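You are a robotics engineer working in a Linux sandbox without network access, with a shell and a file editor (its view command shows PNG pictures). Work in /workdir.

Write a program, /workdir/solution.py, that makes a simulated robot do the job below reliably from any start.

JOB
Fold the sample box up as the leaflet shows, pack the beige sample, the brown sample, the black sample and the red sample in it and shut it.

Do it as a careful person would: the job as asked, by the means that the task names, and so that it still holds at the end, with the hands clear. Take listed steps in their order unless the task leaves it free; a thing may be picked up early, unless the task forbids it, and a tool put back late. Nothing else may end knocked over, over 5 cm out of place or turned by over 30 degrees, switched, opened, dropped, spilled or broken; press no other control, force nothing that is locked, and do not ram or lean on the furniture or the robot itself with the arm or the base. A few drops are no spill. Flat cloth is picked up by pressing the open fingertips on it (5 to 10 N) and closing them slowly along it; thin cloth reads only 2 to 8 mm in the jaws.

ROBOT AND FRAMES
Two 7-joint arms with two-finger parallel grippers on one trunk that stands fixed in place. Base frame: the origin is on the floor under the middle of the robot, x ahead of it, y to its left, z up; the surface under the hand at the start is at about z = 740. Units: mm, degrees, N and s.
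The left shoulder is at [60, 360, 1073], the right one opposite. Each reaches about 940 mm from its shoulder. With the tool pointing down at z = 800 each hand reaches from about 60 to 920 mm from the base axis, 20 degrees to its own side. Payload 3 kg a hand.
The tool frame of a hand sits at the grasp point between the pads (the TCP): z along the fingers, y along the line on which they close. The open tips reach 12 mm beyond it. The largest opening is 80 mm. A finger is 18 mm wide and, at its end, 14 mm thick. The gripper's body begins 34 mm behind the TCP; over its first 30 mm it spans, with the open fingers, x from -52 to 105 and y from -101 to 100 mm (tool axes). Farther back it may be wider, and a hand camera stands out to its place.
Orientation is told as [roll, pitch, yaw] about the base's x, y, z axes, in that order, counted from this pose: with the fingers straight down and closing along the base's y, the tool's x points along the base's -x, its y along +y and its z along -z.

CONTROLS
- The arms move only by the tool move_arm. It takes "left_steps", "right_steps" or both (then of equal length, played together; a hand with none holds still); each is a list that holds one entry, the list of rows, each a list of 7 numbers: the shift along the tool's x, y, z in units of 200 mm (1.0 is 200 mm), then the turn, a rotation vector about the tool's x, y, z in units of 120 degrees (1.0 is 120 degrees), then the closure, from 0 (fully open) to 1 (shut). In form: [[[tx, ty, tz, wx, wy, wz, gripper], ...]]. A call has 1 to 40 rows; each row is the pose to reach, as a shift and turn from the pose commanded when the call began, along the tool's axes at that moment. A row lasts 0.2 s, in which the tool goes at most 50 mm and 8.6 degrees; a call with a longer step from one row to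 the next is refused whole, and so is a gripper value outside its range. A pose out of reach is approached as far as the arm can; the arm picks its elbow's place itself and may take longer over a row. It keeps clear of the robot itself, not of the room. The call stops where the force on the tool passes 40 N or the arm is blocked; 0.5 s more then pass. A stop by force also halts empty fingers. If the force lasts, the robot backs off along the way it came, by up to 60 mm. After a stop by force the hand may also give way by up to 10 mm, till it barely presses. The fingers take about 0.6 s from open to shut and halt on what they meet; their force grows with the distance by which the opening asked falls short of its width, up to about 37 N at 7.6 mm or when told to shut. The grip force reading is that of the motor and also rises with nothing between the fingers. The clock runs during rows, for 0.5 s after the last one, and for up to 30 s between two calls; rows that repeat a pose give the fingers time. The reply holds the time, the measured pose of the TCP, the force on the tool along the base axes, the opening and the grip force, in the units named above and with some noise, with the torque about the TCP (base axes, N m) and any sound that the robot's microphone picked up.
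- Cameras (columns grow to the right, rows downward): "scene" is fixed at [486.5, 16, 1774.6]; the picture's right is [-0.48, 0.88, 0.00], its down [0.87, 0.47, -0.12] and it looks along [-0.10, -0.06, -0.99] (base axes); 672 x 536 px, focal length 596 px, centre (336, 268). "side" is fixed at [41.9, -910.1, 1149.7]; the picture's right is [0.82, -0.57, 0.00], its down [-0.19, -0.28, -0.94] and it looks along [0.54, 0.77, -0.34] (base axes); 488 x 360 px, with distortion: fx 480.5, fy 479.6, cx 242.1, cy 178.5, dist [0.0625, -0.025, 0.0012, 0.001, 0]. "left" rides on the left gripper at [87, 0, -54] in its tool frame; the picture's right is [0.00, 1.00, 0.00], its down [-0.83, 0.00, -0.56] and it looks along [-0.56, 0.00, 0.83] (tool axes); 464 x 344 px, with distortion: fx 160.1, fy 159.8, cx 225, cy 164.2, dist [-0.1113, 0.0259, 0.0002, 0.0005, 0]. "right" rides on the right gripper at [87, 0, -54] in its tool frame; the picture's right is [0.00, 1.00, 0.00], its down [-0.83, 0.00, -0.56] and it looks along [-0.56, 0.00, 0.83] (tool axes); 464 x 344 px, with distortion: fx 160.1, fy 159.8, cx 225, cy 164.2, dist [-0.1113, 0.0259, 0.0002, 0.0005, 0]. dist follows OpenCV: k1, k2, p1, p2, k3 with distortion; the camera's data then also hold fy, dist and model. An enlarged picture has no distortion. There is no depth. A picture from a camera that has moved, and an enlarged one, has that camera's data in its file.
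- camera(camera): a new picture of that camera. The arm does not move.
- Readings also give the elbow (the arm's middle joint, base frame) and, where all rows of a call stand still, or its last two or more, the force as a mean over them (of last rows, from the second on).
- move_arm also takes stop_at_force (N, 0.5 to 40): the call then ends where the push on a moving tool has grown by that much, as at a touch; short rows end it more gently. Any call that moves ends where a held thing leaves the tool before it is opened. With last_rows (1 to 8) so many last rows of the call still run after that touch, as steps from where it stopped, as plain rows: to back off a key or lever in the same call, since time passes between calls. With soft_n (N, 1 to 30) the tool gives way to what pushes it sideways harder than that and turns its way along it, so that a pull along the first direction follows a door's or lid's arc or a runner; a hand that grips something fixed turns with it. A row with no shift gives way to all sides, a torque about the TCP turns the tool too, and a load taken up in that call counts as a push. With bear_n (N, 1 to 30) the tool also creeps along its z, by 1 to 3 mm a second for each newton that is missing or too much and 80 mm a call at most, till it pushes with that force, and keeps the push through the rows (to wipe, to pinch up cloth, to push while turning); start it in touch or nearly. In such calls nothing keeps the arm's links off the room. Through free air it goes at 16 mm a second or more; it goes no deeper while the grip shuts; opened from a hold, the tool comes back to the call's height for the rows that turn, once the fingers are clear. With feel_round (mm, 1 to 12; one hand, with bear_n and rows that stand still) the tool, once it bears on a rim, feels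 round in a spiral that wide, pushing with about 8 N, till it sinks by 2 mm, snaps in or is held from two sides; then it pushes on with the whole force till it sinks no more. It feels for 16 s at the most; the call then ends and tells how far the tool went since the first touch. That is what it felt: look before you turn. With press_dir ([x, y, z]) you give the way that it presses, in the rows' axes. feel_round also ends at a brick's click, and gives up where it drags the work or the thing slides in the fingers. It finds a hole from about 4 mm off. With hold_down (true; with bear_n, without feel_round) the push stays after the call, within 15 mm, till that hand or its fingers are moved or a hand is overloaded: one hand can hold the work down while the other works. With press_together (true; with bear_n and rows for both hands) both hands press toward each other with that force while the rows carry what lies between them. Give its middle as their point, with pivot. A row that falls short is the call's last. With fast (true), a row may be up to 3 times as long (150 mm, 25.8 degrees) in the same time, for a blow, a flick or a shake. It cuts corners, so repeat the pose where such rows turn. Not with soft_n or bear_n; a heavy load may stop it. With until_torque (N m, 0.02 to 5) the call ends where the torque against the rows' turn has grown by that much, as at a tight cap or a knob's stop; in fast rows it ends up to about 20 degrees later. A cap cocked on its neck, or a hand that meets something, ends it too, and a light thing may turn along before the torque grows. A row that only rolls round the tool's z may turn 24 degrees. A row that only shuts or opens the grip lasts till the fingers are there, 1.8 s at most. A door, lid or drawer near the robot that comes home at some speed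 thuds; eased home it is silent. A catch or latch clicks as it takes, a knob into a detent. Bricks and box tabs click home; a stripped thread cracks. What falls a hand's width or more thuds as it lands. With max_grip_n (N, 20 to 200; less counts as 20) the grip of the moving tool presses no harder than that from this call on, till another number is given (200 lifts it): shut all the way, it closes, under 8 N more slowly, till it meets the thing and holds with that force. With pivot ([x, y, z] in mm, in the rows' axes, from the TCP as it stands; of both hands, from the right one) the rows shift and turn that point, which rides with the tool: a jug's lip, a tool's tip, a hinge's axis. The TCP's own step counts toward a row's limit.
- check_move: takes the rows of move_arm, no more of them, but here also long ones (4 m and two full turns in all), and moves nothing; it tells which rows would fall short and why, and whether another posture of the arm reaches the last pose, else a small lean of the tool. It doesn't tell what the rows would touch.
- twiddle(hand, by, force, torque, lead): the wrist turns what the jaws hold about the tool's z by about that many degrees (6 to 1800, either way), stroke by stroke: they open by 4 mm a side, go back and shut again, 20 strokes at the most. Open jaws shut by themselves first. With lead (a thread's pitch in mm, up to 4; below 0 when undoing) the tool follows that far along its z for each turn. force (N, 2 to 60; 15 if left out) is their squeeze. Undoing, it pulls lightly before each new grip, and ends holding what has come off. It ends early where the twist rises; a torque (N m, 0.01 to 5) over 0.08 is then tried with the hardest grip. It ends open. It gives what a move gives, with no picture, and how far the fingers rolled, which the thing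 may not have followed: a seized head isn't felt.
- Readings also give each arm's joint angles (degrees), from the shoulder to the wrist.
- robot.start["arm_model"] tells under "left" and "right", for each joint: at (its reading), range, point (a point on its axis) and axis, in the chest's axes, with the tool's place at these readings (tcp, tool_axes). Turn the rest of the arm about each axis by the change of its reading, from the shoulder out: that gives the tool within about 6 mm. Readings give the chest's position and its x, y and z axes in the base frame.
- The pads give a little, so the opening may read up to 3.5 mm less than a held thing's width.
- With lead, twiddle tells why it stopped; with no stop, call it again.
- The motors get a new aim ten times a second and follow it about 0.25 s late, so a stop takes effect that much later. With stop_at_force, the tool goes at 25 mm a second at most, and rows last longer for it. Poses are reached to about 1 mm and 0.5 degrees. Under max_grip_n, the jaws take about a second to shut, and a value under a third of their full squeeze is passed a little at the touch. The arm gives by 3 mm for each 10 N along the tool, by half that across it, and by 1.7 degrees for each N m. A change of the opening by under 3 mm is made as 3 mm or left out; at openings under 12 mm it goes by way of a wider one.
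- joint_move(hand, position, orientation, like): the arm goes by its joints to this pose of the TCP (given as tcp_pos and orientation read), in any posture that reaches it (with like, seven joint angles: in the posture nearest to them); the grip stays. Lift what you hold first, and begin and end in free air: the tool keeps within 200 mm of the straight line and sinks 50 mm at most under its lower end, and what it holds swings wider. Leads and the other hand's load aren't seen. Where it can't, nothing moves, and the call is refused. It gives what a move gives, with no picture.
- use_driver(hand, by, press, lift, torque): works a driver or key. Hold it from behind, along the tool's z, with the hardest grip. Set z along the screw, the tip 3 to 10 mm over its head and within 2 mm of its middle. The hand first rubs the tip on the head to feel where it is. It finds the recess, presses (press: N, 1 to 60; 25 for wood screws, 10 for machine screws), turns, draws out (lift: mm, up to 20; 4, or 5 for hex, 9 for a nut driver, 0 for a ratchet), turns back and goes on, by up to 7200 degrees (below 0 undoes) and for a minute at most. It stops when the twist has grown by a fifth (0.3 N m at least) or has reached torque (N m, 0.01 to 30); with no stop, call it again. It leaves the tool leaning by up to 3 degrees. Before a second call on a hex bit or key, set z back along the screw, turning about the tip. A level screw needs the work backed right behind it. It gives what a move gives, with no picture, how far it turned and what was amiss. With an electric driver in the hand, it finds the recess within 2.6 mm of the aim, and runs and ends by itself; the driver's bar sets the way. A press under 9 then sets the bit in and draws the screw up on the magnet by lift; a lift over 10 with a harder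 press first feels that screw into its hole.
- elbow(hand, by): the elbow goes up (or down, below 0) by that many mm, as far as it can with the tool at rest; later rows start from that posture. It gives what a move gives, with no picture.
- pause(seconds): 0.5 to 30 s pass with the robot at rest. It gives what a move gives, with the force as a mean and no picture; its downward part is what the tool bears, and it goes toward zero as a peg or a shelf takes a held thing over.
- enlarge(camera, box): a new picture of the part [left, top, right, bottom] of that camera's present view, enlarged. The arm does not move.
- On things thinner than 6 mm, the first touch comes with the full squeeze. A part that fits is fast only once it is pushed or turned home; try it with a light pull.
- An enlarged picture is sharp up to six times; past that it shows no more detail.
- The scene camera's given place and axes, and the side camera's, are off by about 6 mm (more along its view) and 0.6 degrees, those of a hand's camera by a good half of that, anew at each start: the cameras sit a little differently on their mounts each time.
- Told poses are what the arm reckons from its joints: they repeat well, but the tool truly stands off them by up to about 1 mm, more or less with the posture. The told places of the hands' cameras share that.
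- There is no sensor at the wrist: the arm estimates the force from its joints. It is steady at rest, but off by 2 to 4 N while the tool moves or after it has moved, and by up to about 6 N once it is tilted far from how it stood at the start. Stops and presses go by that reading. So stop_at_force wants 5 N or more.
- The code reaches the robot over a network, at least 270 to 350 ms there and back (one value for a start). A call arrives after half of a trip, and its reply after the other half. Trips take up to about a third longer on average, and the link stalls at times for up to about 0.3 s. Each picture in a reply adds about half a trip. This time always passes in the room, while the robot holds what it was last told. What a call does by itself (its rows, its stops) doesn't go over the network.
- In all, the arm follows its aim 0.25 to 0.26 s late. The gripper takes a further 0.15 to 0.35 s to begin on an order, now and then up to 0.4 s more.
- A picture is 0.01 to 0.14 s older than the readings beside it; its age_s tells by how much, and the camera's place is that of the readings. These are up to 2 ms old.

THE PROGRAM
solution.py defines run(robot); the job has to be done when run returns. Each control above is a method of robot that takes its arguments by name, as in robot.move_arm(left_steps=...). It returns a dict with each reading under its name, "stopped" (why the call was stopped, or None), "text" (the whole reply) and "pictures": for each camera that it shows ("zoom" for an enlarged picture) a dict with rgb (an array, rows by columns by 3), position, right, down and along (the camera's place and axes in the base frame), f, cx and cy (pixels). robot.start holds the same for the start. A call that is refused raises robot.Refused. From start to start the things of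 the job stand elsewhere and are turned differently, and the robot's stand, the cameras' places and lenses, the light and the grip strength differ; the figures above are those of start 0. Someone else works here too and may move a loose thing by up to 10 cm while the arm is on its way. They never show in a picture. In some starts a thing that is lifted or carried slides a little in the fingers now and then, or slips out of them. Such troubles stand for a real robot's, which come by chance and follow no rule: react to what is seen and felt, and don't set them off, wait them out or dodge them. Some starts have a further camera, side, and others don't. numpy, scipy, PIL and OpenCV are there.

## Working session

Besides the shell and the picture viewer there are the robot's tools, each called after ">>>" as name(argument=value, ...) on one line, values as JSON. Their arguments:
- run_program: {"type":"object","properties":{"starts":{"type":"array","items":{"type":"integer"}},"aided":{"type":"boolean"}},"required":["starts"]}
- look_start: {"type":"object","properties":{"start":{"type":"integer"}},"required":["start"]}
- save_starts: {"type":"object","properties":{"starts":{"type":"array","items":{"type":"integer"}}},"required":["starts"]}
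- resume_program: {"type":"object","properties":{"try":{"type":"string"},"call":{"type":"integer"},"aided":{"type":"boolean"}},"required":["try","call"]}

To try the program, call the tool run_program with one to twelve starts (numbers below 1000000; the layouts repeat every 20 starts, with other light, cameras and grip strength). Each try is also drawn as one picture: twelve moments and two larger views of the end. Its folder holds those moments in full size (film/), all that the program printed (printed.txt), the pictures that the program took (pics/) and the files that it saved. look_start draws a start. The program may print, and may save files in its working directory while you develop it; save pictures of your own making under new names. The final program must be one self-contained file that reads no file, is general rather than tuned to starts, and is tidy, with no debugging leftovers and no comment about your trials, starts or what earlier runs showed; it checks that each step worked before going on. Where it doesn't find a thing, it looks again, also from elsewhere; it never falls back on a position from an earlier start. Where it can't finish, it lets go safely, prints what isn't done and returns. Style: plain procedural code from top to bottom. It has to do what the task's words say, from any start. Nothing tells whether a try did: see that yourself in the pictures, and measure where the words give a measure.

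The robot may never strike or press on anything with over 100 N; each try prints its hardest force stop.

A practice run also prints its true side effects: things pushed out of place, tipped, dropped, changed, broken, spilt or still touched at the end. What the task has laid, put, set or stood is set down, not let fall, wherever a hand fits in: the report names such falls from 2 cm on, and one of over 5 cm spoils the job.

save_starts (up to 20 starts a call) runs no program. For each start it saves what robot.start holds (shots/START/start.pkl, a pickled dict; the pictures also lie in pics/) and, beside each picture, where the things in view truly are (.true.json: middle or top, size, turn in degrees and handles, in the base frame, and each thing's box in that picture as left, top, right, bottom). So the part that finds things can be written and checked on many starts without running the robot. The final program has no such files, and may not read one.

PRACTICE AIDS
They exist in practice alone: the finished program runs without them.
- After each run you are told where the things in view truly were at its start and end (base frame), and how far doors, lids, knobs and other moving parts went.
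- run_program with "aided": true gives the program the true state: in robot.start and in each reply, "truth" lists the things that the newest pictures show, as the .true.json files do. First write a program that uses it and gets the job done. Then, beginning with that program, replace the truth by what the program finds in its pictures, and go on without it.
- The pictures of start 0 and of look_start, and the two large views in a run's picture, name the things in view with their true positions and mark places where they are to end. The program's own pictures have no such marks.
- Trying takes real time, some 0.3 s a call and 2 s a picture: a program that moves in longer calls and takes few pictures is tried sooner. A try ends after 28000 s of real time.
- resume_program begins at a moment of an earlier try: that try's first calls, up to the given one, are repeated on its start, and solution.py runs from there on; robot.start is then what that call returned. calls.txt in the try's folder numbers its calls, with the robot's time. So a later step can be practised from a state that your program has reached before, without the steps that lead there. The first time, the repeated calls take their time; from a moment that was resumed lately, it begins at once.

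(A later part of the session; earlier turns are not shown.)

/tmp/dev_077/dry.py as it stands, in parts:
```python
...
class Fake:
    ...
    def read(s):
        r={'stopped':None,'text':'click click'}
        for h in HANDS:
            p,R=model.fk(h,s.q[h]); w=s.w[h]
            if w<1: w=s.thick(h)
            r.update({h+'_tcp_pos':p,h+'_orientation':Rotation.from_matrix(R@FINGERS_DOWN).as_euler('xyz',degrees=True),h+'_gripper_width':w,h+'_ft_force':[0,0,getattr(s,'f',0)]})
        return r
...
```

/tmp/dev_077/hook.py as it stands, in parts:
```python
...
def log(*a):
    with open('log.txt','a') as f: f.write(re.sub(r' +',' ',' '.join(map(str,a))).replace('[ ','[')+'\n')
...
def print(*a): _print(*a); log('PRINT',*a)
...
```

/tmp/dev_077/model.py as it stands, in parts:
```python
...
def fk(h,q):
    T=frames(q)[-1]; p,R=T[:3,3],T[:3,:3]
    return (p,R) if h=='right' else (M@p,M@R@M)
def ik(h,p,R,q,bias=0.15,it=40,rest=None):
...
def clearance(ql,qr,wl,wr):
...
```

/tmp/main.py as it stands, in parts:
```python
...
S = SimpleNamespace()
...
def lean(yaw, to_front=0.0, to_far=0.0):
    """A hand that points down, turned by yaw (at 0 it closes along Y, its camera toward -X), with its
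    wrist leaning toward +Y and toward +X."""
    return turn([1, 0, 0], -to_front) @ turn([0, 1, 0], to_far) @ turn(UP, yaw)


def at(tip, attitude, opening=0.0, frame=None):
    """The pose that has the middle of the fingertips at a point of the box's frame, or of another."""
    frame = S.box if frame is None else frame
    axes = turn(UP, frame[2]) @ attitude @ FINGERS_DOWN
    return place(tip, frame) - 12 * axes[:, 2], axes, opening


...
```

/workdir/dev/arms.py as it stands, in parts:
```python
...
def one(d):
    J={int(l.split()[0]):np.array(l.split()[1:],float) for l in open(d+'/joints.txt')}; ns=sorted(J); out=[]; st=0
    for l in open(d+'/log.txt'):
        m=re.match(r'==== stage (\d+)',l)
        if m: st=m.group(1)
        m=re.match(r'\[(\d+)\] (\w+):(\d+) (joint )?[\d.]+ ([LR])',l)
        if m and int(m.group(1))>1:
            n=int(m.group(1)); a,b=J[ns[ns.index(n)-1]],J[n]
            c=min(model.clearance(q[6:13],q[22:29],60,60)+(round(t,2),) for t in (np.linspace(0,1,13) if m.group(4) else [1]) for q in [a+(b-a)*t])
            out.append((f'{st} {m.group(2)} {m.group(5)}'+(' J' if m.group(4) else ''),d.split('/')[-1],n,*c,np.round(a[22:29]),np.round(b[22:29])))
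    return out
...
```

```bash
cd /workdir && cat dev/pol.py | head -40; cat dev/probe_base.py; cat dev/off.py | head -30; grep -n -B3 -A14 REFUSED runs/076_start125/log.txt | cut -c1-190
```

```text
import sys,glob; sys.path.insert(0,'dev')
from model import *
np.set_printoptions(precision=0,suppress=True,linewidth=200)
R0=np.diag([-1.,1,-1])
def step(h,p,R,q,Wt,bias=0,rest=None):
    if h=='left': p,R=M@p,M@R@M
    q=np.array(q,float)
    for k in range(12):
        F=frames(q); T=F[-1]
        e=np.r_[(p-T[:3,3])/300,Rot.from_matrix(R@T[:3,:3].T).as_rotvec()]
        J=np.array([np.r_[np.cross(f[:3,2],T[:3,3]-f[:3,3])/300,f[:3,2]]*s for f,s in zip(F[:7],SG)]).T
        Ji=(J*Wt).T@np.linalg.inv((J*Wt)@J.T+1e-5*np.eye(6)); dq=Ji@e
        if k==0 and bias: dq+=(np.eye(7)-Ji@J)@np.radians(rest-q)*bias
        n=np.abs(dq).max(); dq*=min(1,0.2/n); q=np.clip(q+np.degrees(dq),RANGE[:,0],RANGE[:,1])
        if k and np.linalg.norm(e)<1e-4: break
    return q
for run,h,o in (('015','right',17),('015','left',1),('012','right',17)):
    D=np.loadtxt(glob.glob(f'runs/{run}*')[0]+'/joints.txt')[:,o:o+16]
    print(run,h)
    for a,b in zip(D[:-1],D[1:]):
        if np.abs(a[6:13]-b[6:13]).max()<4: continue
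        pa,Ra=fk(h,a[6:13]); pb,Rb=fk(h,b[6:13]); rv=Rot.from_matrix(Ra.T@Rb).as_rotvec(); q=a[6:13]
        for t in np.linspace(0,1,16)[1:]: q=step(h,pa+(pb-pa)*t,Ra@Rot.from_rotvec(rv*t).as_matrix(),q,np.ones(7))
        print(a[6:13],'->',b[6:13],'minnorm',q)
# kinematic probe in free air: nothing is looked at or touched
def locate(hand): return None
def still_out(*a): return False
def touch_table(hand, pose_at):
    settle(hand, [pose_at(h) for h in (70, 10, 4)]); return 2.0
def press_down(hand, spot, ease=(0,0,0)): S.holds[hand]=spot
def wait(s): pass
def see_how_it_rests():
    withdraw_both(); swing("left", at([0, -30, 230], lean(-90), 80))
def setx(x):
    S.box=np.array([x,np.interp(x,(360,410),(0,WORK_Y)),0.0]); S.bends=dict.fromkeys(PANELS,0.0); S.holds={}
def trial(name,step,*a):
    log('#### ',name)
    try: step(*a); r='ok'
    except Hitch as h:
        r='HITCH '+str(h)
        if 'missed' not in r: withdraw_both()
    log('#### ',name,'->',r); _print(name,r)
# offline helpers
import pickle,json,glob,time,sys
exec(''.join(open(f'/workdir/dev/{n}.py').read() for n in ('p0_head','p1_motion','p2_vision','p2b_things')))
np.set_printoptions(precision=2,suppress=True,linewidth=200)
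def reading(poses):
    r={}
    for h,(p,R,w) in poses.items(): r.update({h+'_tcp_pos':p,h+'_orientation':Rotation.from_matrix(R@FINGERS_DOWN).as_euler('xyz',degrees=True),h+'_gripper_width':w})
    return r
def load45(s):
    D=pickle.load(open(f'/workdir/runs/045_start{s}/data.pkl','rb')); V=[]
    S.camera_error={h:np.zeros(6) for h in HANDS}
    for i,d in enumerate(D):
        P={'right':(np.array([480,-420,1050.]),FINGERS_DOWN,80)}
        if d[0]=='survey': o=D[i^1]; P[o[1]]=o[3]+(o[4],)
        P[d[1]]=d[3]+(d[4],); v=make_view(d[1],d[2],reading(P)); v.tag=d[0]; v.truth=d[5]; v.pose=P[d[1]]; V.append(v)
    S.tint={h:table_tint([v for v in V[:4] if v.hand==h]) for h in HANDS}
    T=[]
    for d in D:
        for t in d[5]:
            if not any(t['name']==u['name'] and t.get('centre')==u.get('centre') for u in T): T.append(t)
    return V,T
def rgb(v): return (np.clip(np.exp(v.colour)-8,0,255)*(0.5+0.5*v.valid[...,None])).astype('u1')
def overlay(v,frame,bends,k=1):
    im=cv2.resize(rgb(v),None,fx=k,fy=k); m=silhouette(v,frame,bends); m=cv2.resize(m.astype('f4'),None,fx=k,fy=k)>0.5
    cv2.drawContours(im,cv2.findContours(m.astype('u1'),cv2.RETR_LIST,1)[0],-1,(255,0,0),1); return im
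def show(rows): cv2.imwrite('/tmp/v.png',np.vstack([np.hstack(r) for r in rows])[...,::-1])
def loadviews(run):
    d=sorted(glob.glob(f'/workdir/runs/{run}*'))[0]; V=[]
    with open(d+'/views.pkl','rb') as f:
        while True:
129-[136] LOC r [364.8 -7.3 -1.3] err [0.3 -0.9 -0.2] hits 140 1.00
130-CARD 7 -1.00
131-[137] LOC r [364.7 -7.2 -1.3] err [0.3 -0.8 -0.2] hits 142 1.00
132:REFUSED joint_move crease it found no way there; nothing moved
133-[138] crease:1035 joint 273.4 R[-154.7 -55.1 99.8] F[0 -1 -1] w0.0 q[53 -7 14 170 16 13 -37] lF[-2 3 29] | 
134-[139] touch_table:1007 275.5 R[-154.7 -54.3 4.6] F[0 -1 -1] w0.0 lF[-2 3 29] | 
135-[140] touch_table:1009 278.7 R[-154.5 -55.4 -3. ] F[1 -1 -2] w0.0 lF[-2 3 29] | 
136-[141] crease:1040 282.6 R[-130.9 -57.6 29.7] F[-9 -7 1] w0.0 lF[3 3 27] | sN=37 box[3.9 0.8 1.6] 
137-[142] crease:1042 284.9 R[-150.7 -55.2 3.5] F[-1 -1 0] w0.0 lF[3 3 27] | sN=14 box[3.9 0.8 1.6] 
138-[143] crease:1045 287.2 R[-134. -55.3 18.6] F[-5 -1 -2] w0.0 lF[2 3 27] | sN=32 box[3.9 0.8 1.6] 
139-[144] crease:1047 289.2 R[-110.4 -55. 36.4] F[-6 0 7] w0.0 lF[3 2 27] | sN=70 box[4.1 0.8 1.5] 
140-[145] crease:1049 292.7 R[-67.1 -54.5 19.6] F[-6 -3 18] w0.0 lF[3 2 26] | sN=145 efN=-22 ebN=-21 box[4.4 0.8 1.6] 
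141-[146] crease:1050 pause 301.6 lF[3 2 27] rF[0 -1 9] | sN=153 efN=-53 ebN=-53 box[4.1 0.8 1.5] 
142-[147] crease:1052 304.7 R[-122. -55.8 99.5] F[1 -1 0] w0.0 lF[3 3 27] | sN=90 efN=-27 ebN=-27 box[3.9 0.8 1.6] 
143-[148] inspect:996 joint 309.8 R[-0.4 -200.4 150.1] F[0 0 0] w0.0 q[-83 70 99 160 -74 74 -12] lF[2 2 27] | box[4. 0.8 1.7] 
144-[149] LOC r [368.2 -6.9 0.3] err [-0.5 -0.5 -0.1] hits 129 1.00
145-CARD 17 -1.00
146-==== stage 2 call 149
```

```bash
cd /workdir && wc -l dev/dry.py && head -c 3000 dev/dry.py; cat > dev/straight.py <<'E'
# straight (min-norm) ways to the near side, from the logged viewpoint postures
import sys; sys.path.insert(0,'/workdir/dev')
import model
exec(open('/workdir/dev/off.py').read())
np.set_printoptions(precision=0,suppress=True,linewidth=200)
def go(h,q,pose,n=14):
    pa,Ra=model.fk(h,q); pb,Rb=pose[:2]; rv=Rotation.from_matrix(Ra.T@Rb).as_rotvec()
    for t in np.linspace(0,1,n)[1:]: q,e,a=model.ik(h,pa+(pb-pa)*t,Ra@Rotation.from_rotvec(rv*t).as_matrix(),q,bias=0)
    return q,e,a
if __name__=='__main__':
  for x,y,q0,ql in ((355,0,[-85,58,100,160,-69,64,-17],[-40,55,66,142,-72,46,80]),(365,-7,[-85,58,100,160,-69,64,-17],[-40,55,66,142,-72,46,80]),(396,-15,[-87,53,99,157,-66,60,-23],[-33,58,61,133,-70,50,83]),(414,-20,[-83,46,97,153,-61,55,-26],[-33,58,61,133,-70,50,83]),(435,-20,[-82,46,96,152,-61,54,-27],[-33,58,61,133,-70,50,83])):
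    S.box=np.array([x,y,0.]); q=model.ik('right',*at((0,-200,150),lean(90))[:2],q0,bias=0)[0]; ql=model.ik('left',*at([0,95,4],lean(0,0,10))[:2],ql,bias=0)[0]
    print(x,q)
    for X,z in ((-154.5,100),(-154.5,70),(-154.5,1),(-131,30),(-110,36),(-67,20),(-122,100)):
        q,e,a=go('right',q,at([X,-55,z],lean(90,-5))); print('   ',X,z,q,round(e,1),round(a,1),model.clearance(ql,q,80,0))
    q,e,a=go('right',q,at((0,-200,150),lean(90))); print('   back',q,round(e,1))
E
python3 dev/straight.py
```

```text
69 dev/dry.py
# kinematic dry run of the job with a fake robot
import sys; sys.path.insert(0,'/workdir/dev')
import kin,model,traceback
src=''.join(open(f'/workdir/dev/{n}.py').read() for n in ('p0_head','p1_motion','p2_vision','p2b_things','p3_job'))
exec(compile(src,'main','exec'))
np.set_printoptions(precision=0,suppress=True,linewidth=200)
class Refused(Exception): pass
class Fake:
    Refused=Refused
    def __init__(s):
        s.q={'left':np.array([20.6,-1.5,5.7,133.4,.2,48,26.3]),'right':np.array([5,5.8,1.1,116.7,-.1,57.4,6.2])}; s.w={h:80. for h in HANDS}; s.worst={}; s.start=s.read(); s.t=0; s.held=None
    def read(s):
        r={'stopped':None,'text':'click click'}
        for h in HANDS:
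            p,R=model.fk(h,s.q[h]); w=s.w[h]
            if w<1: w=s.thick(h)
            r.update({h+'_tcp_pos':p,h+'_orientation':Rotation.from_matrix(R@FINGERS_DOWN).as_euler('xyz',degrees=True),h+'_gripper_width':w,h+'_ft_force':[0,0,getattr(s,'f',0)]})
        return r
    def thick(s,h):
        n=[f.name for f in traceback.extract_stack()]
        return 9 if 'lock_front_wall' in n and S.aim[h][0][2]<790 else 9 if 'grip_front_wall' in n else 65 if 'pack' in n else 0
    def note(s,err=0,hs=HANDS):
        st=[f for f in traceback.extract_stack() if f.filename=='main' and f.name not in('move','play','move_both','feel','settle','set_opening','swing','wait','<lambda>','lower','carry','press_down','touch_table')][-1]
        c=model.clearance(s.q['left'],s.q['right'],s.w['left'],s.w['right']); k=(st.name,st.lineno); W=s.worst.setdefault(k,{})
        def keep(n,v,x):
            if n not in W or v<W[n][0]: W[n]=(v,x)
        keep('gap',c[0],c[1]); keep('err',-err,'')
        for h in hs:
            keep('lim',kin.margin(s.q[h][None])[0],(h[0],s.q[h].round())); keep('q6',abs(s.q[h][5]),h[0])
            Sp=model.spheres(h,s.q[h]); Sp=Sp[Sp[:,4]>2]; keep('trunk',(np.hypot(Sp[:,0],np.maximum(np.abs(Sp[:,1])-100,0))-Sp[:,3]-130).min(),h[0])
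    def move_arm(s,**kw):
        hs=[h for h in HANDS if h+'_steps' in kw]; base={h:S.aim[h] for h in hs}; s.f=0
        for i in range(len(kw[hs[0]+'_steps'][0])):
            err=0
            for h in hs:
                row=np.array(kw[h+'_steps'][0][i]); p=base[h][0]+base[h][1]@row[:3]*200; R=base[h][1]@turn(row[3:6],120)
                q,e=kin.ik(h,p,R,s.q[h][None],it=8); s.q[h]=q[0]; s.w[h]=80*(1-row[6]); err=max(err,e[0])
            if i%2==0 or i==len(kw[hs[0]+'_steps'][0])-1: s.note(err,hs)
            s.t+=.2
        s.t+=.9; return s.read()
    def joint_move(s,hand,position,orientation,like):
        R=Rotation.from_euler('xyz',orientation,degrees=True).as_matrix()@FINGERS_DOWN
        Q,e=kin.postures(hand,np.array(position),R,np.arange(-60,91,3.)); Q2,e2=kin.ik(hand,np.array(position),R,np.array([like]),it=60); Q=np.vstack([Q,Q2]); e=np.r_[e,e2]
        d=np.linalg.norm(Q-like,axis=1)+1000*np.maximum(e-1,0); i=d.argmin(); s.q[hand]=Q[i]; s.note(e[i],[hand]); s.t+=2.5; return s.read()
    def pause(s,seconds): 355 [-84.  58. 101. 161. -69.  64. -15.]
    -154.5 100 [-45.  48.  89. 163. -79.  45.  25.] 0.0 0.0 (np.float64(51.67159883024956), 'Lhand-Rhand1')
    -154.5 70 [-38.  47.  80. 162. -86.  42.  29.] 0.0 0.0 (np.float64(47.27998564518696), 'Lhand-Rhand1')
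    -154.5 1 [ -24.   53.   62.  156. -102.   41.   38.] 0.0 0.0 (np.float64(41.514103495265026), 'Lhand-Rhand1')
    -131 30 [-30.  49.  68. 157. -94.  40.  31.] 0.0 0.0 (np.float64(27.876440613883457), 'Lhand-Rhand1')
    -110 36 [-33.  49.  69. 156. -91.  40.  26.] 0.0 0.0 (np.float64(23.140233084742658), 'Lhand-Rhand2')
    -67 20 [-32.  51.  64. 150. -91.  40.  20.] 0.0 0.0 (np.float64(23.15464161812142), 'Lhand-Rhand2')
    -122 100 [-46.  46.  88. 161. -77.  43.  19.] 0.0 0.0 (np.float64(29.486947931017585), 'Lhand-Rhand1')
   back [-85.  55. 102. 161. -67.  61. -16.] 0.0
365 [-85.  58. 101. 160. -69.  64. -17.]
    -154.5 100 [-47.  49.  89. 164. -79.  46.  23.] 0.0 0.0 (np.float64(51.67159883045053), 'Lhand-Rhand1')
    -154.5 70 [-40.  48.  80. 162. -86.  43.  27.] 0.0 0.0 (np.float64(47.27998564534662), 'Lhand-Rhand1')
    -154.5 1 [ -27.   54.   62.  156. -103.   42.   36.] 0.0 0.0 (np.float64(41.514103495513055), 'Lhand-Rhand1')
    -131 30 [-33.  50.  68. 157. -94.  41.  28.] 0.0 0.0 (np.float64(27.87644061417822), 'Lhand-Rhand1')
    -110 36 [-35.  50.  69. 156. -91.  41.  24.] 0.0 0.0 (np.float64(23.140233084949113), 'Lhand-Rhand2')
    -67 20 [-34.  52.  65. 150. -91.  41.  18.] 0.0 0.0 (np.float64(23.15464161834218), 'Lhand-Rhand2')
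    -122 100 [-48.  47.  88. 161. -77.  44.  17.] 0.0 0.0 (np.float64(29.486947931111814), 'Lhand-Rhand1')
   back [-85.  56. 101. 160. -67.  61. -17.] 0.0
396 [-84.  52.  99. 156. -66.  59. -21.]
    -154.5 100 [-50.  43.  89. 162. -75.  41.  16.] 0.0 0.0 (np.float64(51.67159883048872), 'Lhand-Rhand1')
    -154.5 70 [-42.  42.  79. 161. -82.  37.  20.] 0.0 0.0 (np.float64(47.279985645357094), 'Lhand-Rhand1')
    -154.5 1 [ -27.   49.   60.  154. -100.   37.   31.] 0.0 0.0 (np.float64(41.51410349550389), 'Lhand-Rhand1')
    -131 30 [-33.  45.  66. 155. -90.  36.  23.] 0.0 0.0 (np.float64(27.876440614099288), 'Lhand-Rhand1')
    -110 36 [-35.  45.  67. 154. -87.  36.  18.] 0.0 0.0 (np.float64(23.140233084825734), 'Lhand-Rhand2')
    -67 20 [-34.  48.  62. 148. -87.  36.  13.] 0.0 0.0 (np.float64(23.154641618220968), 'Lhand-Rhand2')
    -122 100 [-50.  41.  87. 159. -72.  39.  10.] 0.0 0.0 (np.float64(29.48694793106868), 'Lhand-Rhand1')
   back [-85.  50.  99. 157. -64.  57. -22.] 0.0
414 [-84.  46.  98. 154. -61.  55. -26.]
    -154.5 100 [-52.  35.  89. 162. -69.  34.  10.] 0.0 0.0 (np.float64(51.67159883066436), 'Lhand-Rhand1')
    -154.5 70 [-41.  33.  76. 160. -75.  29.  15.] 0.0 0.0 (np.float64(47.27998564535878), 'Lhand-Rhand1')
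    -154.5 1 [-24.  43.  55. 153. -96.  29.  28.] 0.0 0.0 (np.float64(41.51410349555168), 'Lhand-Rhand1')
    -131 30 [-30.  38.  61. 154. -85.  28.  18.] 0.0 0.0 (np.float64(27.876440614106407), 'Lhand-Rhand1')
    -110 36 [-32.  38.  62. 153. -82.  29.  13.] 0.0 0.0 (np.float64(23.14023308482841), 'Lhand-Rhand2')
    -67 20 [-30.  43.  57. 147. -81.  30.   8.] 0.0 0.0 (np.float64(23.1546416182241), 'Lhand-Rhand2')
    -122 100 [-51.  34.  86. 159. -65.  33.   4.] 0.0 0.0 (np.float64(29.486947931095433), 'Lhand-Rhand1')
   back [-84.  44.  98. 155. -60.  52. -27.] 0.0
435 [-81.  45.  95. 151. -61.  54. -27.]
    -154.5 100 [-52.  37.  87. 160. -68.  35.   7.] 0.0 0.0 (np.float64(51.67159883050887), 'Lhand-Rhand1')
    -154.5 70 [-42.  36.  75. 158. -75.  31.  12.] 0.0 0.0 (np.float64(47.279985645300606), 'Lhand-Rhand1')
    -154.5 1 [-26.  44.  55. 151. -94.  30.  24.] 0.0 0.0 (np.float64(41.5141034954848), 'Lhand-Rhand1')
    -131 30 [-32.  40.  61. 152. -84.  30.  15.] 0.0 0.0 (np.float64(27.876440614093884), 'Lhand-Rhand1')
    -110 36 [-33.  40.  62. 151. -80.  31.  10.] 0.0 0.0 (np.float64(23.140233084869966), 'Lhand-Rhand2')
    -67 20 [-31.  45.  58. 144. -80.  32.   5.] 0.0 0.0 (np.float64(23.154641618262715), 'Lhand-Rhand2')
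    -122 100 [-50.  36.  84. 156. -66.  35.   1.] 0.0 0.0 (np.float64(29.486947931073786), 'Lhand-Rhand1')
   back [-81.  43.  95. 151. -59.  53. -28.] 0.0
```

```bash
cd /workdir && cat > dev/sidestat.py <<'E'
import sys,re,glob,numpy as np
for d in sorted(sum([glob.glob(f'/workdir/runs/{a}_*') for a in sys.argv[1:]],[]),key=lambda d:int(d.split('start')[-1])%20):
    J={int(l.split()[0]):np.array(l.split()[1:],float) for l in open(d+'/joints.txt')}
    L=open(d+'/log.txt').read().split('\n'); A={}; H=[]; st=0; o={}
    for i,l in enumerate(L):
        for k,v in re.findall(r'(\w+)=(-?\d+)',l): A[k]=int(v)
        H.append(dict(A))
    for i,l in enumerate(L):
        m=re.match(r'==== stage (\d+)',l)
        if m: st=int(m.group(1))
        m=re.match(r'\[(\d+)\] crease:\d+ pause .*rF\[(.*?)\]',l)
        if m and st==1:
            n=int(m.group(1)); p=re.search(r'R\[(.*?)\] F\[(.*?)\]',L[i-1]); P=np.array(p.group(1).split(),float); P2=P+J[n][16:19]-J[n-1][16:19]
            k='sF' if P[0]>0 else 'sN'; b=re.search(r'box\[(.*?)\]',l); bx=float(b.group(1).split()[0]) if b else 0
            o[k]=f"{k} X{abs(P2[0]):.1f} (bx{bx*np.sign(P[0]):+.1f}) z{P[2]:.1f}>{P2[2]:.1f} F{p.group(2).split()[2]}>{m.group(2).split()[2]} a{H[i-1].get(k)}>{H[i].get(k)} r{H[i+2].get(k)}"
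        if 'roll_front_wall' in l and 'fin' not in o: o['fin']=f"=> {H[i].get('sF')},{H[i].get('sN')}"
    print(d.split('/')[-1][:3],'%3s'%d.split('start')[-1],' | '.join(o.values()))
E
python3 dev/sidestat.py 059 063 074 076; grep -B3 -A3 "REFUSED joint_move inspect" runs/0{59,63,74,75,76}_*/log.txt | cut -c1-220
```

```text
076 160 sF X67.7 (bx-2.8) z21.1>18.6 F19>15 a144>149 r88 | sN X65.8 (bx-3.4) z20.6>17.5 F20>12 a145>152 r90 | => 86,89
059  21 sF X67.5 (bx-4.5) z21.2>18.8 F21>14 a144>150 r88 | sN X65.7 (bx-4.2) z19.6>17.0 F21>12 a145>153 r90 | => 87,88
063  41 sF X67.5 (bx-4.1) z20.7>17.1 F19>11 a144>152 r90 | sN X65.7 (bx-4.0) z19.8>16.5 F20>10 a145>154 r91 | => 87,90
074 161 sF X66.8 (bx-2.2) z20.7>15.8 F21>11 a145>156 r92 | sN X65.6 (bx-3.7) z19.8>16.5 F22>10 a146>155 r92 | => 88,90
076 161 sF X68.6 (bx+0.0) z20.0>15.3 F21>9 a146>157 r93 | sN X65.8 (bx-3.3) z20.1>16.5 F21>10 a146>155 r92 | => 89,89
059  23 sF X68.7 (bx-2.5) z21.5>19.2 F17>13 a143>148 r87 | sN X66.0 (bx-3.1) z20.1>17.0 F18>10 a145>153 r90 | => 85,88
059  24 sF X68.6 (bx-2.6) z21.5>19.5 F19>15 a143>147 r87 | sN X65.6 (bx-3.0) z20.0>17.4 F20>12 a146>152 r90 | => 85,88
063  44 sF X68.3 (bx-2.3) z21.7>19.8 F19>16 a144>148 r87 | sN X65.6 (bx-3.8) z20.3>17.4 F22>13 a145>152 r90 | => 86,88
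059  25 sF X67.1 (bx-3.6) z20.9>17.9 F19>11 a145>152 r90 | sN X64.7 (bx-4.6) z19.7>16.2 F21>10 a146>155 r91 | => 88,89
063  45 sF X67.2 (bx-1.9) z20.6>16.6 F21>10 a145>155 r91 | sN X65.4 (bx-4.7) z20.2>17.3 F20>12 a145>152 r90 | => 88,88
074 165 sF X66.9 (bx-3.5) z20.4>17.2 F23>12 a145>153 r90 | sN X66.0 (bx-4.1) z20.0>16.9 F21>13 a145>152 r90 | => 88,88
074 145 sF X66.7 (bx-3.1) z21.1>17.3 F21>12 a144>154 r91 | sN X65.3 (bx-4.1) z20.3>17.4 F22>14 a145>152 r90 | => 89,88
074 125 sF X66.8 (bx-2.8) z20.5>16.5 F22>12 a145>154 r91 | sN X66.5 (bx-3.7) z20.2>18.4 F18>12 a144>149 r75 | => 89,87
076 125 sF X68.1 (bx+0.0) z20.8>16.6 F18>9 a146>155 r92 | sN X65.3 (bx-4.1) z19.6>16.8 F18>9 a145>153 r90 | => 89,88
076 165 sF X69.2 (bx+0.0) z20.3>16.5 F19>11 a145>155 r91 | sN X65.0 (bx-3.1) z20.1>16.9 F22>12 a146>154 r91 | => 89,88
059  27 sF X67.3 (bx-1.8) z20.7>17.8 F18>12 a144>151 r89 | sN X66.1 (bx-5.8) z19.1>17.1 F20>14 a144>150 r89 | => 87,86
059  29 sF X66.5 (bx-3.3) z21.6>18.4 F19>12 a144>152 r89 | sN X65.8 (bx-5.0) z20.2>17.0 F21>11 a145>154 r91 | => 87,90
063  49 sF X66.6 (bx-2.5) z21.0>18.0 F22>15 a144>151 r89 | sN X65.8 (bx-4.7) z19.7>16.8 F21>13 a144>152 r90 | => 88,89
059  30 sF X68.5 (bx-4.1) z21.0>19.5 F18>14 a143>148 r87 | sN X66.0 (bx-2.5) z20.2>16.8 F21>10 a146>155 r92 | => 86,88
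074 130 sF X67.4 (bx-2.9) z21.4>17.1 F22>12 a144>154 r91 | sN X66.8 (bx-3.6) z20.2>17.3 F22>13 a145>152 r90 | => 88,88
076 130 sF X67.2 (bx-2.5) z21.2>17.7 F20>13 a144>153 r90 | sN X65.5 (bx-3.1) z19.8>15.7 F24>12 a146>157 r93 | => 88,90
059  31 sF X67.7 (bx-1.7) z20.7>17.9 F22>15 a144>151 r89 | sN X65.7 (bx-4.1) z19.9>17.5 F20>13 a144>151 r89 | => 88,88
059  32 sF X68.1 (bx-1.6) z21.7>18.8 F20>15 a144>150 r88 | sN X65.2 (bx-4.3) z20.0>17.5 F21>14 a145>151 r89 | => 85,87
063  52 sF X68.3 (bx-2.1) z21.3>18.8 F19>14 a143>149 r88 | sN X65.8 (bx-5.6) z19.6>17.7 F20>15 a144>149 r88 | => 86,88
059  34 sF X68.8 (bx-2.1) z21.0>18.9 F19>15 a143>148 r88 | sN X65.9 (bx-3.8) z20.4>17.2 F20>11 a145>153 r90 | => 87,89
063  55 sF X68.2 (bx-3.0) z22.2>20.4 F16>13 a142>147 r87 | sN X65.9 (bx-4.2) z19.9>17.9 F18>12 a144>150 r89 | => 87,86
059  36 sF X67.2 (bx-3.1) z21.1>17.4 F19>12 a144>153 r90 | sN X66.8 (bx-3.0) z19.8>16.3 F18>9 a146>155 r92 | => 88,89
059  37 sF X68.3 (bx-1.7) z21.1>18.8 F18>14 a143>148 r87 | sN X65.7 (bx-5.8) z19.6>16.4 F19>10 a145>153 r90 | => 85,90
063  57 sF X68.8 (bx-2.2) z21.4>19.2 F19>15 a143>148 r87 | sN X65.6 (bx-4.8) z20.0>16.4 F22>12 a145>155 r91 | => 85,89
063  59 sF X69.0 (bx+0.0) z22.7>20.8 F14>13 a142>146 r86 | sN X67.4 (bx-0.0) z17.8>15.3 F15>9 a151>158 r94 | => 84,89
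074 179 sF X68.5 (bx-2.7) z23.0>20.9 F15>13 a141>146 r86 | sN X66.9 (bx-4.3) z21.1>19.5 F17>14 a144>148 r87 | => 85,86
076 179 sF X69.4 (bx-2.6) z23.4>21.6 F15>12 a140>144 r85 | sN X66.1 (bx-2.4) z21.2>18.4 F19>12 a146>152 r90 | => 83,88
runs/074_start161/log.txt-[173] crease:1040 344.8 R[-66.9 -54.1 19.8] F[-6 -2 22] w0.0 lF[4 0 26] | sN=146 efN=-24 ebN=-24 box[3.7 -0. 0.7] 
runs/074_start161/log.txt-[174] crease:1041 pause 353.7 lF[4 0 27] rF[0 0 10] | sN=155 efN=-60 ebN=-60 box[3.7 -0. 0.7] 
runs/074_start161/log.txt-[175] crease:1043 356.7 R[-122.2 -56. 100. ] F[0 1 0] w0.0 lF[4 1 27] | sN=92 efN=-32 ebN=-32 box[3.7 -0. 0.7] 
runs/074_start161/log.txt:REFUSED joint_move inspect it found no way there; nothing moved
runs/074_start161/log.txt-[176] inspect:986 joint 359.7 R[0.2 -199.5 150.1] F[0 1 1] w0.0 q[6 -13 19 162 8 30 -74] lF[3 1 27] | box[3.5 0. 0.6] 
runs/074_start161/log.txt-[177] LOC r [399.5 -22.1 1.5] err [0.1 -0.4 0.3] hits 132 1.00
runs/074_start161/log.txt-CARD 12 -1.00
```

```bash
cd /workdir && python3 - <<'E'
s=open('dev/arms.py').read()
s=s.replace("out=[]; st=0","out=[]; st=0; W={'L':80,'R':80}")
s=s.replace("        m=re.match(r'==== stage","        for h,w in re.findall(r' ([LR])\\[.*?\\] F\\[.*?\\] w([\\d.]+)',l): W[h]=float(w)\n        m=re.match(r'==== stage")
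s=s.replace("q[22:29],60,60)","q[22:29],W['L'],W['R'])").replace("<35","<14").replace("{m.group(2)} {m.group(5)}","{m.group(2)}:{m.group(3)} {m.group(5)}")
open('dev/arms.py','w').write(s)
E
python3 dev/arms.py 076; sed -n 1027,1052p solution.py
```

```text
1 touch_table:1009 R
    076_start179 [108] 13 Lhand-R5 t=1
1 crease:1049 R
    076_start160 [108] 4 Lhand-Rhand4 t=1
    076_start125 [132] 5 Lhand-Rhand4 t=1
    076_start130 [100] 6 Lhand-Rhand4 t=1
    076_start179 [113] 6 Lhand-Rhand4 t=1
2 fold_ear:1082 R
    076_start160 [155] -0 Lhand-Rhand4 t=1
    076_start125 [164] 1 Lhand-Rhand4 t=1
    076_start161 [181] 2 Lhand-Rhand4 t=1
    076_start165 [205] 2 Lhand-Rhand4 t=1
2 fold_ear:1082 L
    076_start160 [183] 5 Lhand-Rhand1 t=1
    076_start161 [208] 7 Lhand-Rhand2 t=1
    076_start125 [192] 7 Lhand-Rhand1 t=1
    076_start179 [192] 8 Lhand-Rhand1 t=1
3 straighten_sides:1093 L
    076_start125 [198] 6 Lhand-Rhand2 t=1
    076_start161 [214] 8 Lhand-Rhand2 t=1
    076_start160 [189] 8 Lhand-Rhand2 t=1
    076_start179 [198] 9 Lhand-Rhand2 t=1
3 straighten_sides:1094 L
    076_start125 [199] 14 Lhand-Rhand3 t=1
3 press_tabs_home:1155 L
    076_start165 [265] 9 Lhand-Rhand1 t=1
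    076_start161 [240] 10 Lhand-Rhand1 t=1
    076_start179 [224] 10 Lhand-Rhand1 t=1
    076_start160 [215] 11 Lhand-Rhand1 t=1
3 press_down:261 R
    076_start160 [220] 10 Lhand-Rhand1 t=1
    076_start125 [225] 11 Lhand-Rhand1 t=1
    076_start130 [233] 11 Lhand-Rhand1 t=1
3 press_tabs_home:1157 L
    076_start165 [266] 9 Lhand-Rhand1 t=1
    076_start161 [241] 10 Lhand-Rhand1 t=1
    076_start179 [225] 10 Lhand-Rhand1 t=1
    076_start160 [216] 11 Lhand-Rhand1 t=1
3 press_tabs_home:1164 L
    076_start165 [267] 9 Lhand-Rhand1 t=1
    076_start179 [226] 10 Lhand-Rhand1 t=1
    076_start161 [242] 10 Lhand-Rhand1 t=1
    076_start125 [227] 11 Lhand-Rhand1 t=1
3 press_tabs_home:1165 L
    076_start179 [227] 9 Lhand-Rhand1 t=1
    076_start165 [268] 9 Lhand-Rhand1 t=1
    076_start125 [228] 9 Lhand-Rhand1 t=1
    076_start161 [243] 10 Lhand-Rhand1 t=1
3 press_tabs_home:1166 L
    076_start125 [229] 10 Lhand-Rhand1 t=1
    076_start161 [244] 10 Lhand-Rhand1 t=1
    076_start130 [239] 10 Lhand-Rhand1 t=1
    076_start160 [219] 11 Lhand-Rhand1 t=1
3 press_tabs_home:1168 L
    076_start125 [230] 9 Lhand-Rhand1 t=1
    076_start160 [221] 9 Lhand-Rhand1 t=1
    076_start130 [234] 11 Lhand-Rhand1 t=1
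3 lock_front_wall:1186 L
    076_start160 [222] 10 Lhand-Rhand1 t=1
    076_start125 [231] 10 Lhand-Rhand1 t=1
    076_start161 [245] 10 Lhand-Rhand1 t=1
    076_start130 [240] 11 Lhand-Rhand1 t=1
5 crease:1047 L
    076_start165 [335] 4 Lhand-Rhand4 t=1
    076_start160 [266] 5 Lhand-Rhand4 t=1
    076_start125 [298] 5 Lhand-Rhand4 t=1
    076_start130 [285] 6 Lhand-Rhand4 t=1
5 crease:1049 L
    076_start130 [286] -0 Lhand-Rhand4 t=1
    076_start161 [313] 0 Lhand-Rhand4 t=1
    076_start160 [267] 0 Lhand-Rhand4 t=1
    076_start179 [274] 1 Lhand-Rhand4 t=1
5 crease:1040 R
    076_start125 [379] 10 Lhand-Rhand1 t=1
    076_start179 [361] 12 Lhand-Rhand1 t=1
    076_start160 [354] 12 Lhand-Rhand1 t=1
    076_start165 [438] 12 Lhand-Rhand1 t=1
5 crease:1045 R
    076_start125 [381] 13 Lhand-Rhand1 t=1
    076_start130 [375] 14 Lhand-Rhand1 t=1
    076_start179 [363] 14 Lhand-Rhand1 t=1
5 crease:1047 R
    076_start130 [376] 8 Lhand-Rhand0 t=1
    076_start125 [382] 9 Lhand-Rhand2 t=1
    076_start165 [441] 11 Lhand-Rhand2 t=1
    076_start160 [332] 11 Lhand-Rhand1 t=1
5 crease:1049 R
    076_start130 [377] -3 Lhand-Rhand1 t=1
    076_start179 [365] -0 Lhand-Rhand1 t=1
    076_start125 [383] 0 Lhand-Rhand1 t=1
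    076_start165 [442] 3 Lhand-Rhand1 t=1
        back = attitude[:, 1] * np.sign(attitude[:, 1] @ way)
        return at(root + out * way + height * UP + 14 * back, attitude)

    def arc(radius, angles, attitude=attitude):
        return [finger(radius * cos(angle), radius * sin(angle) + table, attitude) for angle in angles]

    hand = spot.worker
    inspect(spot)
    swing(hand, finger(depth + 7, 100))
    unloaded = force(hand)
    table = touch_table(hand, lambda height: finger(depth + 7, height))
    ears = [child for child, panel in PANELS.items() if panel[0] == name]
    S.springy |= {name, *ears}
    move(hand, [finger(depth + out, table + 0.3) for out in (7, 0, -3, -6)]
         + arc(depth - 7, (10, 20, 30, 40, 48)), 6, rest=1)
    move(hand, [finger(depth + 4, table + 0.65 * depth), finger(depth + 4, table + 2.3)], 10, rest=1)
    under = [finger(depth * cos(angle) - 4.2, table + max(1.7, depth * (sin(angle) - 0.25)))
             for angle in (15, 22, 31, 40, 50, 62, 75)]
    if feel(hand, under[:4], 6, 14):
        raise Hitch("the finger did not get under the panel")
    move(hand, under[4:], 6)
    S.bends.update({name: rest, **dict.fromkeys(ears, -25.0)})
    move(hand, arc(0.765 * depth, np.linspace(90, top, 6), attitude_over), 8, rest=1)
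    wait(seconds)
    push = np.linalg.norm(force(hand) - unloaded)
    move(hand, arc(0.765 * depth, [110], attitude_over) + [finger(22, 0.8 * depth), finger(22, 100)], 15)
```

```bash
cd /workdir && for s in 130 179 125; do echo == $s; awk '/==== stage 5/{f=1} /==== stage 6/{f=0} f' runs/076_start$s/log.txt | grep "crease:104[579]\|crease:1050" | cut -c1-130; done; echo; for s in 160 125; do grep "fold_ear:108[0-3]" runs/076_start$s/log.txt | cut -c1-130; done
```

```text
== 130
[284] crease:1045 605.1 L[-126.3 -220.1 16.2] F[-8 3 2] w0.0 rF[2 -1 28] | wN=34 tilt=39 box[1.6 2.5 -0.1] 
[285] crease:1047 607.2 L[-103.1 -221. 30.6] F[-5 1 4] w0.0 rF[2 -1 29] | wN=79 tilt=39 box[1.6 2.5 -0.1] 
[286] crease:1049 609.5 L[-69.9 -221.1 14.3] F[-2 -2 6] w0.0 rF[2 -1 29] | wN=163 tilt=39 box[1.6 2.5 -0.1] 
[287] crease:1050 pause 616.5 lF[-2 -1 6] rF[2 -1 29] | tilt=39 box[1.6 2.5 -0.1] 
[312] crease:1045 671.2 R[123.1 -243.3 16.9] F[7 0 0] w0.0 lF[-3 -1 29] | wF=40 tilt=38 box[-1.8 0.7 0.1] 
[313] crease:1047 673.3 R[102.4 -243.5 30.2] F[5 -2 3] w0.0 lF[-3 0 30] | wF=77 tilt=38 box[-1.8 0.7 0.1] 
[314] crease:1049 674.8 R[91.2 -243.2 31.6] F[5 0 1] w0.0 lF[-3 -1 29] | wF=96 tilt=38 box[-1.8 0.7 0.1] 
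[337] crease:1045 725.5 R[121.2 -242.8 17. ] F[2 -2 1] w0.0 lF[0 1 28] | tilt=38 box[-8.3 1.4 1.8] 
[338] crease:1047 727.6 R[102. -243.2 29.2] F[3 -2 -1] w0.0 lF[-1 1 28] | wF=81 tilt=38 box[-8.3 1.4 1.8] 
[339] crease:1049 729.9 R[69.2 -244.1 15.8] F[3 -5 4] w0.0 lF[-1 1 28] | wF=155 tilt=38 box[-8.3 1.4 1.8] 
[340] crease:1050 pause 736.8 lF[-1 1 28] rF[3 -4 3] | tilt=38 box[-8.3 1.4 1.8] 
[350] crease:1045 758.3 R[50. -323.7 15.7] F[-1 -9 2] w0.0 lF[-1 1 28] | flap=37 tilt=38 box[-7.9 1.7 1.8] 
[351] crease:1047 760.5 R[50.1 -303. 28.9] F[0 -4 2] w0.0 lF[-1 1 29] | flap=77 tilt=38 box[-7.9 1.7 1.8] 
[352] crease:1049 762.2 R[50.2 -292.4 27.8] F[-1 -5 3] w0.0 lF[0 2 28] | flap=92 tilt=38 box[-7.9 1.7 1.8] 
[375] crease:1045 815.2 R[50.1 -320.4 16.4] F[2 -3 0] w0.0 lF[0 0 27] | flap=58 tilt=37 box[-0.8 -2.3 0.2] 
[376] crease:1047 817.3 R[50.3 -301.4 28.1] F[1 -2 -1] w0.0 lF[0 0 28] | flap=86 tilt=37 box[-0.8 -2.3 0.2] 
[377] crease:1049 819.8 R[50.7 -276. 20.4] F[-1 -5 2] w0.0 lF[0 0 27] | flap=138 tilt=37 box[-0.8 -2.3 0.2] 
[378] crease:1050 pause 824.7 lF[0 0 27] rF[-1 -5 2] | tilt=37 box[-0.8 -2.3 0.2] 
== 179
[272] crease:1045 564.8 L[-124.8 -220.6 15.3] F[-10 7 0] w0.0 rF[1 0 27] | wN=36 tilt=38 box[2.1 1.3 -0. ] 
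[273] crease:1047 566.8 L[-102.9 -221. 30.8] F[-6 4 7] w0.0 rF[1 0 27] | wN=78 tilt=38 box[2.1 1.3 -0. ] 
[274] crease:1049 569.1 L[-68. -221. 16.5] F[0 1 8] w0.0 rF[1 0 27] | wN=154 tilt=38 box[2.1 1.3 -0. ] 
[275] crease:1050 pause 575.9 lF[0 1 7] rF[0 0 27] | tilt=38 box[2.1 1.3 -0. ] 
[300] crease:1045 630.6 R[122. -242.4 17.2] F[4 2 -2] w0.0 lF[-3 0 30] | wF=40 tilt=38 
[301] crease:1047 632.6 R[101.9 -242.1 30. ] F[3 2 -1] w0.0 lF[-3 0 29] | wF=76 tilt=38 
[302] crease:1049 634.0 R[90.3 -241.9 31.6] F[4 3 0] w0.0 lF[-3 1 30] | wF=96 tilt=38 
[325] crease:1045 684.9 R[121.2 -243.1 17.9] F[0 0 0] w0.0 lF[-3 0 28] | tilt=38 
[326] crease:1047 687.0 R[101.9 -242.7 29.6] F[1 1 -1] w0.0 lF[-2 -1 28] | wF=80 tilt=38 
[327] crease:1049 689.3 R[69.3 -243. 16.4] F[1 3 3] w0.0 lF[-2 0 28] | wF=154 tilt=38 
[328] crease:1050 pause 696.1 lF[-3 0 28] rF[0 3 3] | tilt=38 
[338] crease:1045 716.7 R[50.1 -323.8 16.2] F[-1 -7 2] w0.0 lF[-2 2 28] | flap=38 tilt=38 
[339] crease:1047 718.7 R[50.3 -303.1 30.4] F[-1 -5 4] w0.0 lF[-2 2 28] | flap=77 tilt=38 
[340] crease:1049 720.4 R[50.5 -292.8 28.7] F[0 -3 1] w0.0 lF[-2 3 29] | flap=95 tilt=38 
[363] crease:1045 772.4 R[49.6 -320.6 16.4] F[0 0 0] w0.0 lF[-2 0 28] | flap=52 tilt=37 
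[364] crease:1047 774.5 R[49.4 -301.8 28. ] F[0 -2 -2] w0.0 lF[-2 0 28] | flap=83 tilt=37 
[365] crease:1049 777.0 R[49.8 -276.7 20.2] F[-2 -4 1] w0.0 lF[-2 0 28] | flap=135 tilt=37 
[366] crease:1050 pause 781.8 lF[-2 0 28] rF[-2 -4 1] | tilt=37 
== 125
[274] crease:1045 589.1 L[-125.2 -220.6 16.2] F[-9 3 0] w0.0 rF[1 1 27] | wN=38 tilt=39 
[297] crease:1045 639.5 L[-122.1 -219.9 15.5] F[-4 -1 -3] w0.0 rF[1 -3 29] | lid=-0 wN=48 tilt=37 
[298] crease:1047 641.7 L[-103.7 -219.2 27.2] F[-5 0 -3] w0.0 rF[1 -3 29] | lid=-2 wN=79 tilt=35 
[299] crease:1049 643.9 L[-71.1 -219.5 14.7] F[-7 -1 3] w0.0 rF[1 -3 29] | lid=-0 wN=156 tilt=37 
[300] crease:1050 pause 650.9 lF[-6 -1 3] rF[2 -3 28] | tilt=37 
[325] crease:1045 704.5 R[122.6 -241.9 17.1] F[5 -2 -2] w0.0 lF[-3 1 28] | wF=40 tilt=37 
[326] crease:1047 706.5 R[103.4 -241.9 30.1] F[4 1 2] w0.0 lF[-3 0 28] | wF=75 tilt=37 
[327] crease:1049 708.8 R[69.1 -241.7 15.8] F[2 -3 4] w0.0 lF[-2 0 28] | wF=154 tilt=37 
[328] crease:1050 pause 715.6 lF[-2 0 27] rF[2 -2 4] | tilt=37 
[358] crease:1045 780.9 R[50.3 -322.6 16.4] F[2 -8 0] w0.0 lF[-1 3 28] | flap=41 tilt=37 
[381] crease:1045 833.5 R[49.8 -321.1 15.4] F[1 -4 -2] w0.0 lF[-1 3 27] | flap=49 tilt=37 
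[382] crease:1047 835.5 R[50.1 -302. 27.7] F[0 -5 -2] w0.0 lF[-1 3 28] | flap=81 tilt=37 
[383] crease:1049 838.0 R[50.2 -275.7 19.7] F[2 -5 0] w0.0 lF[-1 3 28] | flap=136 tilt=37 
[384] crease:1050 pause 842.9 lF[-1 3 28] rF[3 -5 0] | tilt=37 

[144] fold_ear:1080 293.5 R[-21.5 -88.8 21.8] F[0 -1 -1] w46.1 lF[1 2 28] | sN=84 ebN=88 
[145] fold_ear:1082 296.9 R[-38.2 -56.4 21.7] F[3 -1 0] w45.9 lF[1 2 28] | sN=79 ebN=156 
[146] fold_ear:1083 299.5 R[-19.9 -87.1 99.6] F[1 0 -2] w46.1 lF[1 2 27] | ebN=84 
[154] fold_ear:1080 315.1 R[21.5 -88.5 22.2] F[0 0 0] w46.1 lF[1 1 27] | sF=83 ebF=89 
[155] fold_ear:1082 318.5 R[38.7 -55.6 21.9] F[-1 0 0] w45.9 lF[0 2 28] | sF=76 ebF=157 
[156] fold_ear:1083 321.0 R[20.3 -86. 100.2] F[1 0 -1] w46.1 lF[1 2 28] | ebF=85 
[174] fold_ear:1080 355.2 L[20.3 87.9 22. ] F[2 2 2] w46.1 rF[-1 -2 29] | sF=82 efF=92 
[175] fold_ear:1082 358.7 L[38.5 55.4 21.9] F[0 0 2] w45.9 rF[-1 -3 29] | sF=76 efF=156 
[176] fold_ear:1083 361.1 L[19.6 85.5 100.7] F[2 -2 2] w46.1 rF[-1 -3 29] | efF=85 
[182] fold_ear:1080 372.2 L[-21.3 87.9 22.6] F[1 2 2] w46.1 rF[-1 -4 30] | sN=83 efN=93 
[183] fold_ear:1082 375.6 L[-38.4 55.2 22.6] F[1 1 4] w45.9 rF[-1 -3 29] | sN=79 efN=159 
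[184] fold_ear:1083 378.3 L[-19.8 86.2 100.6] F[1 0 2] w46.1 rF[-1 -4 29] | efN=86 
[153] fold_ear:1080 319.8 R[-21. -87.6 22.3] F[0 -2 0] w45.5 lF[2 2 27] | sN=85 ebN=91 
[154] fold_ear:1082 323.3 R[-38.3 -55.1 22.2] F[1 -2 1] w45.5 lF[2 2 28] | sN=80 ebN=159 
[155] fold_ear:1083 325.8 R[-19.9 -85.6 100. ] F[0 -1 -1] w45.5 lF[2 3 28] | ebN=86 
[163] fold_ear:1080 340.0 R[21.1 -87.8 22.5] F[-2 -3 -2] w45.5 lF[1 2 27] | sF=88 ebF=90 
[164] fold_ear:1082 343.4 R[38.7 -55.2 23.1] F[-1 0 0] w45.5 lF[1 2 27] | sF=81 ebF=159 
[165] fold_ear:1083 346.0 R[19.6 -86.1 100.7] F[1 -1 -1] w45.5 lF[2 3 27] | ebF=86 
[183] fold_ear:1080 380.7 L[20.8 88.6 22.7] F[0 2 0] w46.1 rF[2 -1 29] | sF=84 efF=91 
[184] fold_ear:1082 384.4 L[38.4 55.4 22.7] F[-1 1 0] w45.8 rF[1 -2 29] | sF=79 efF=158 
[185] fold_ear:1083 386.8 L[20.5 86.7 100.7] F[-1 1 -1] w46.1 rF[1 -3 29] | efF=86 
[191] fold_ear:1080 398.1 L[-20.8 88.5 22.2] F[-2 3 -1] w46.1 rF[1 -2 29] | sN=83 efN=91 
[192] fold_ear:1082 401.6 L[-37.7 56.1 21.9] F[1 1 -1] w45.8 rF[1 -2 29] | sN=78 efN=156 
[193] fold_ear:1083 404.1 L[-18.9 86.1 100. ] F[0 0 0] w46.1 rF[2 -2 28] | efN=85 
```

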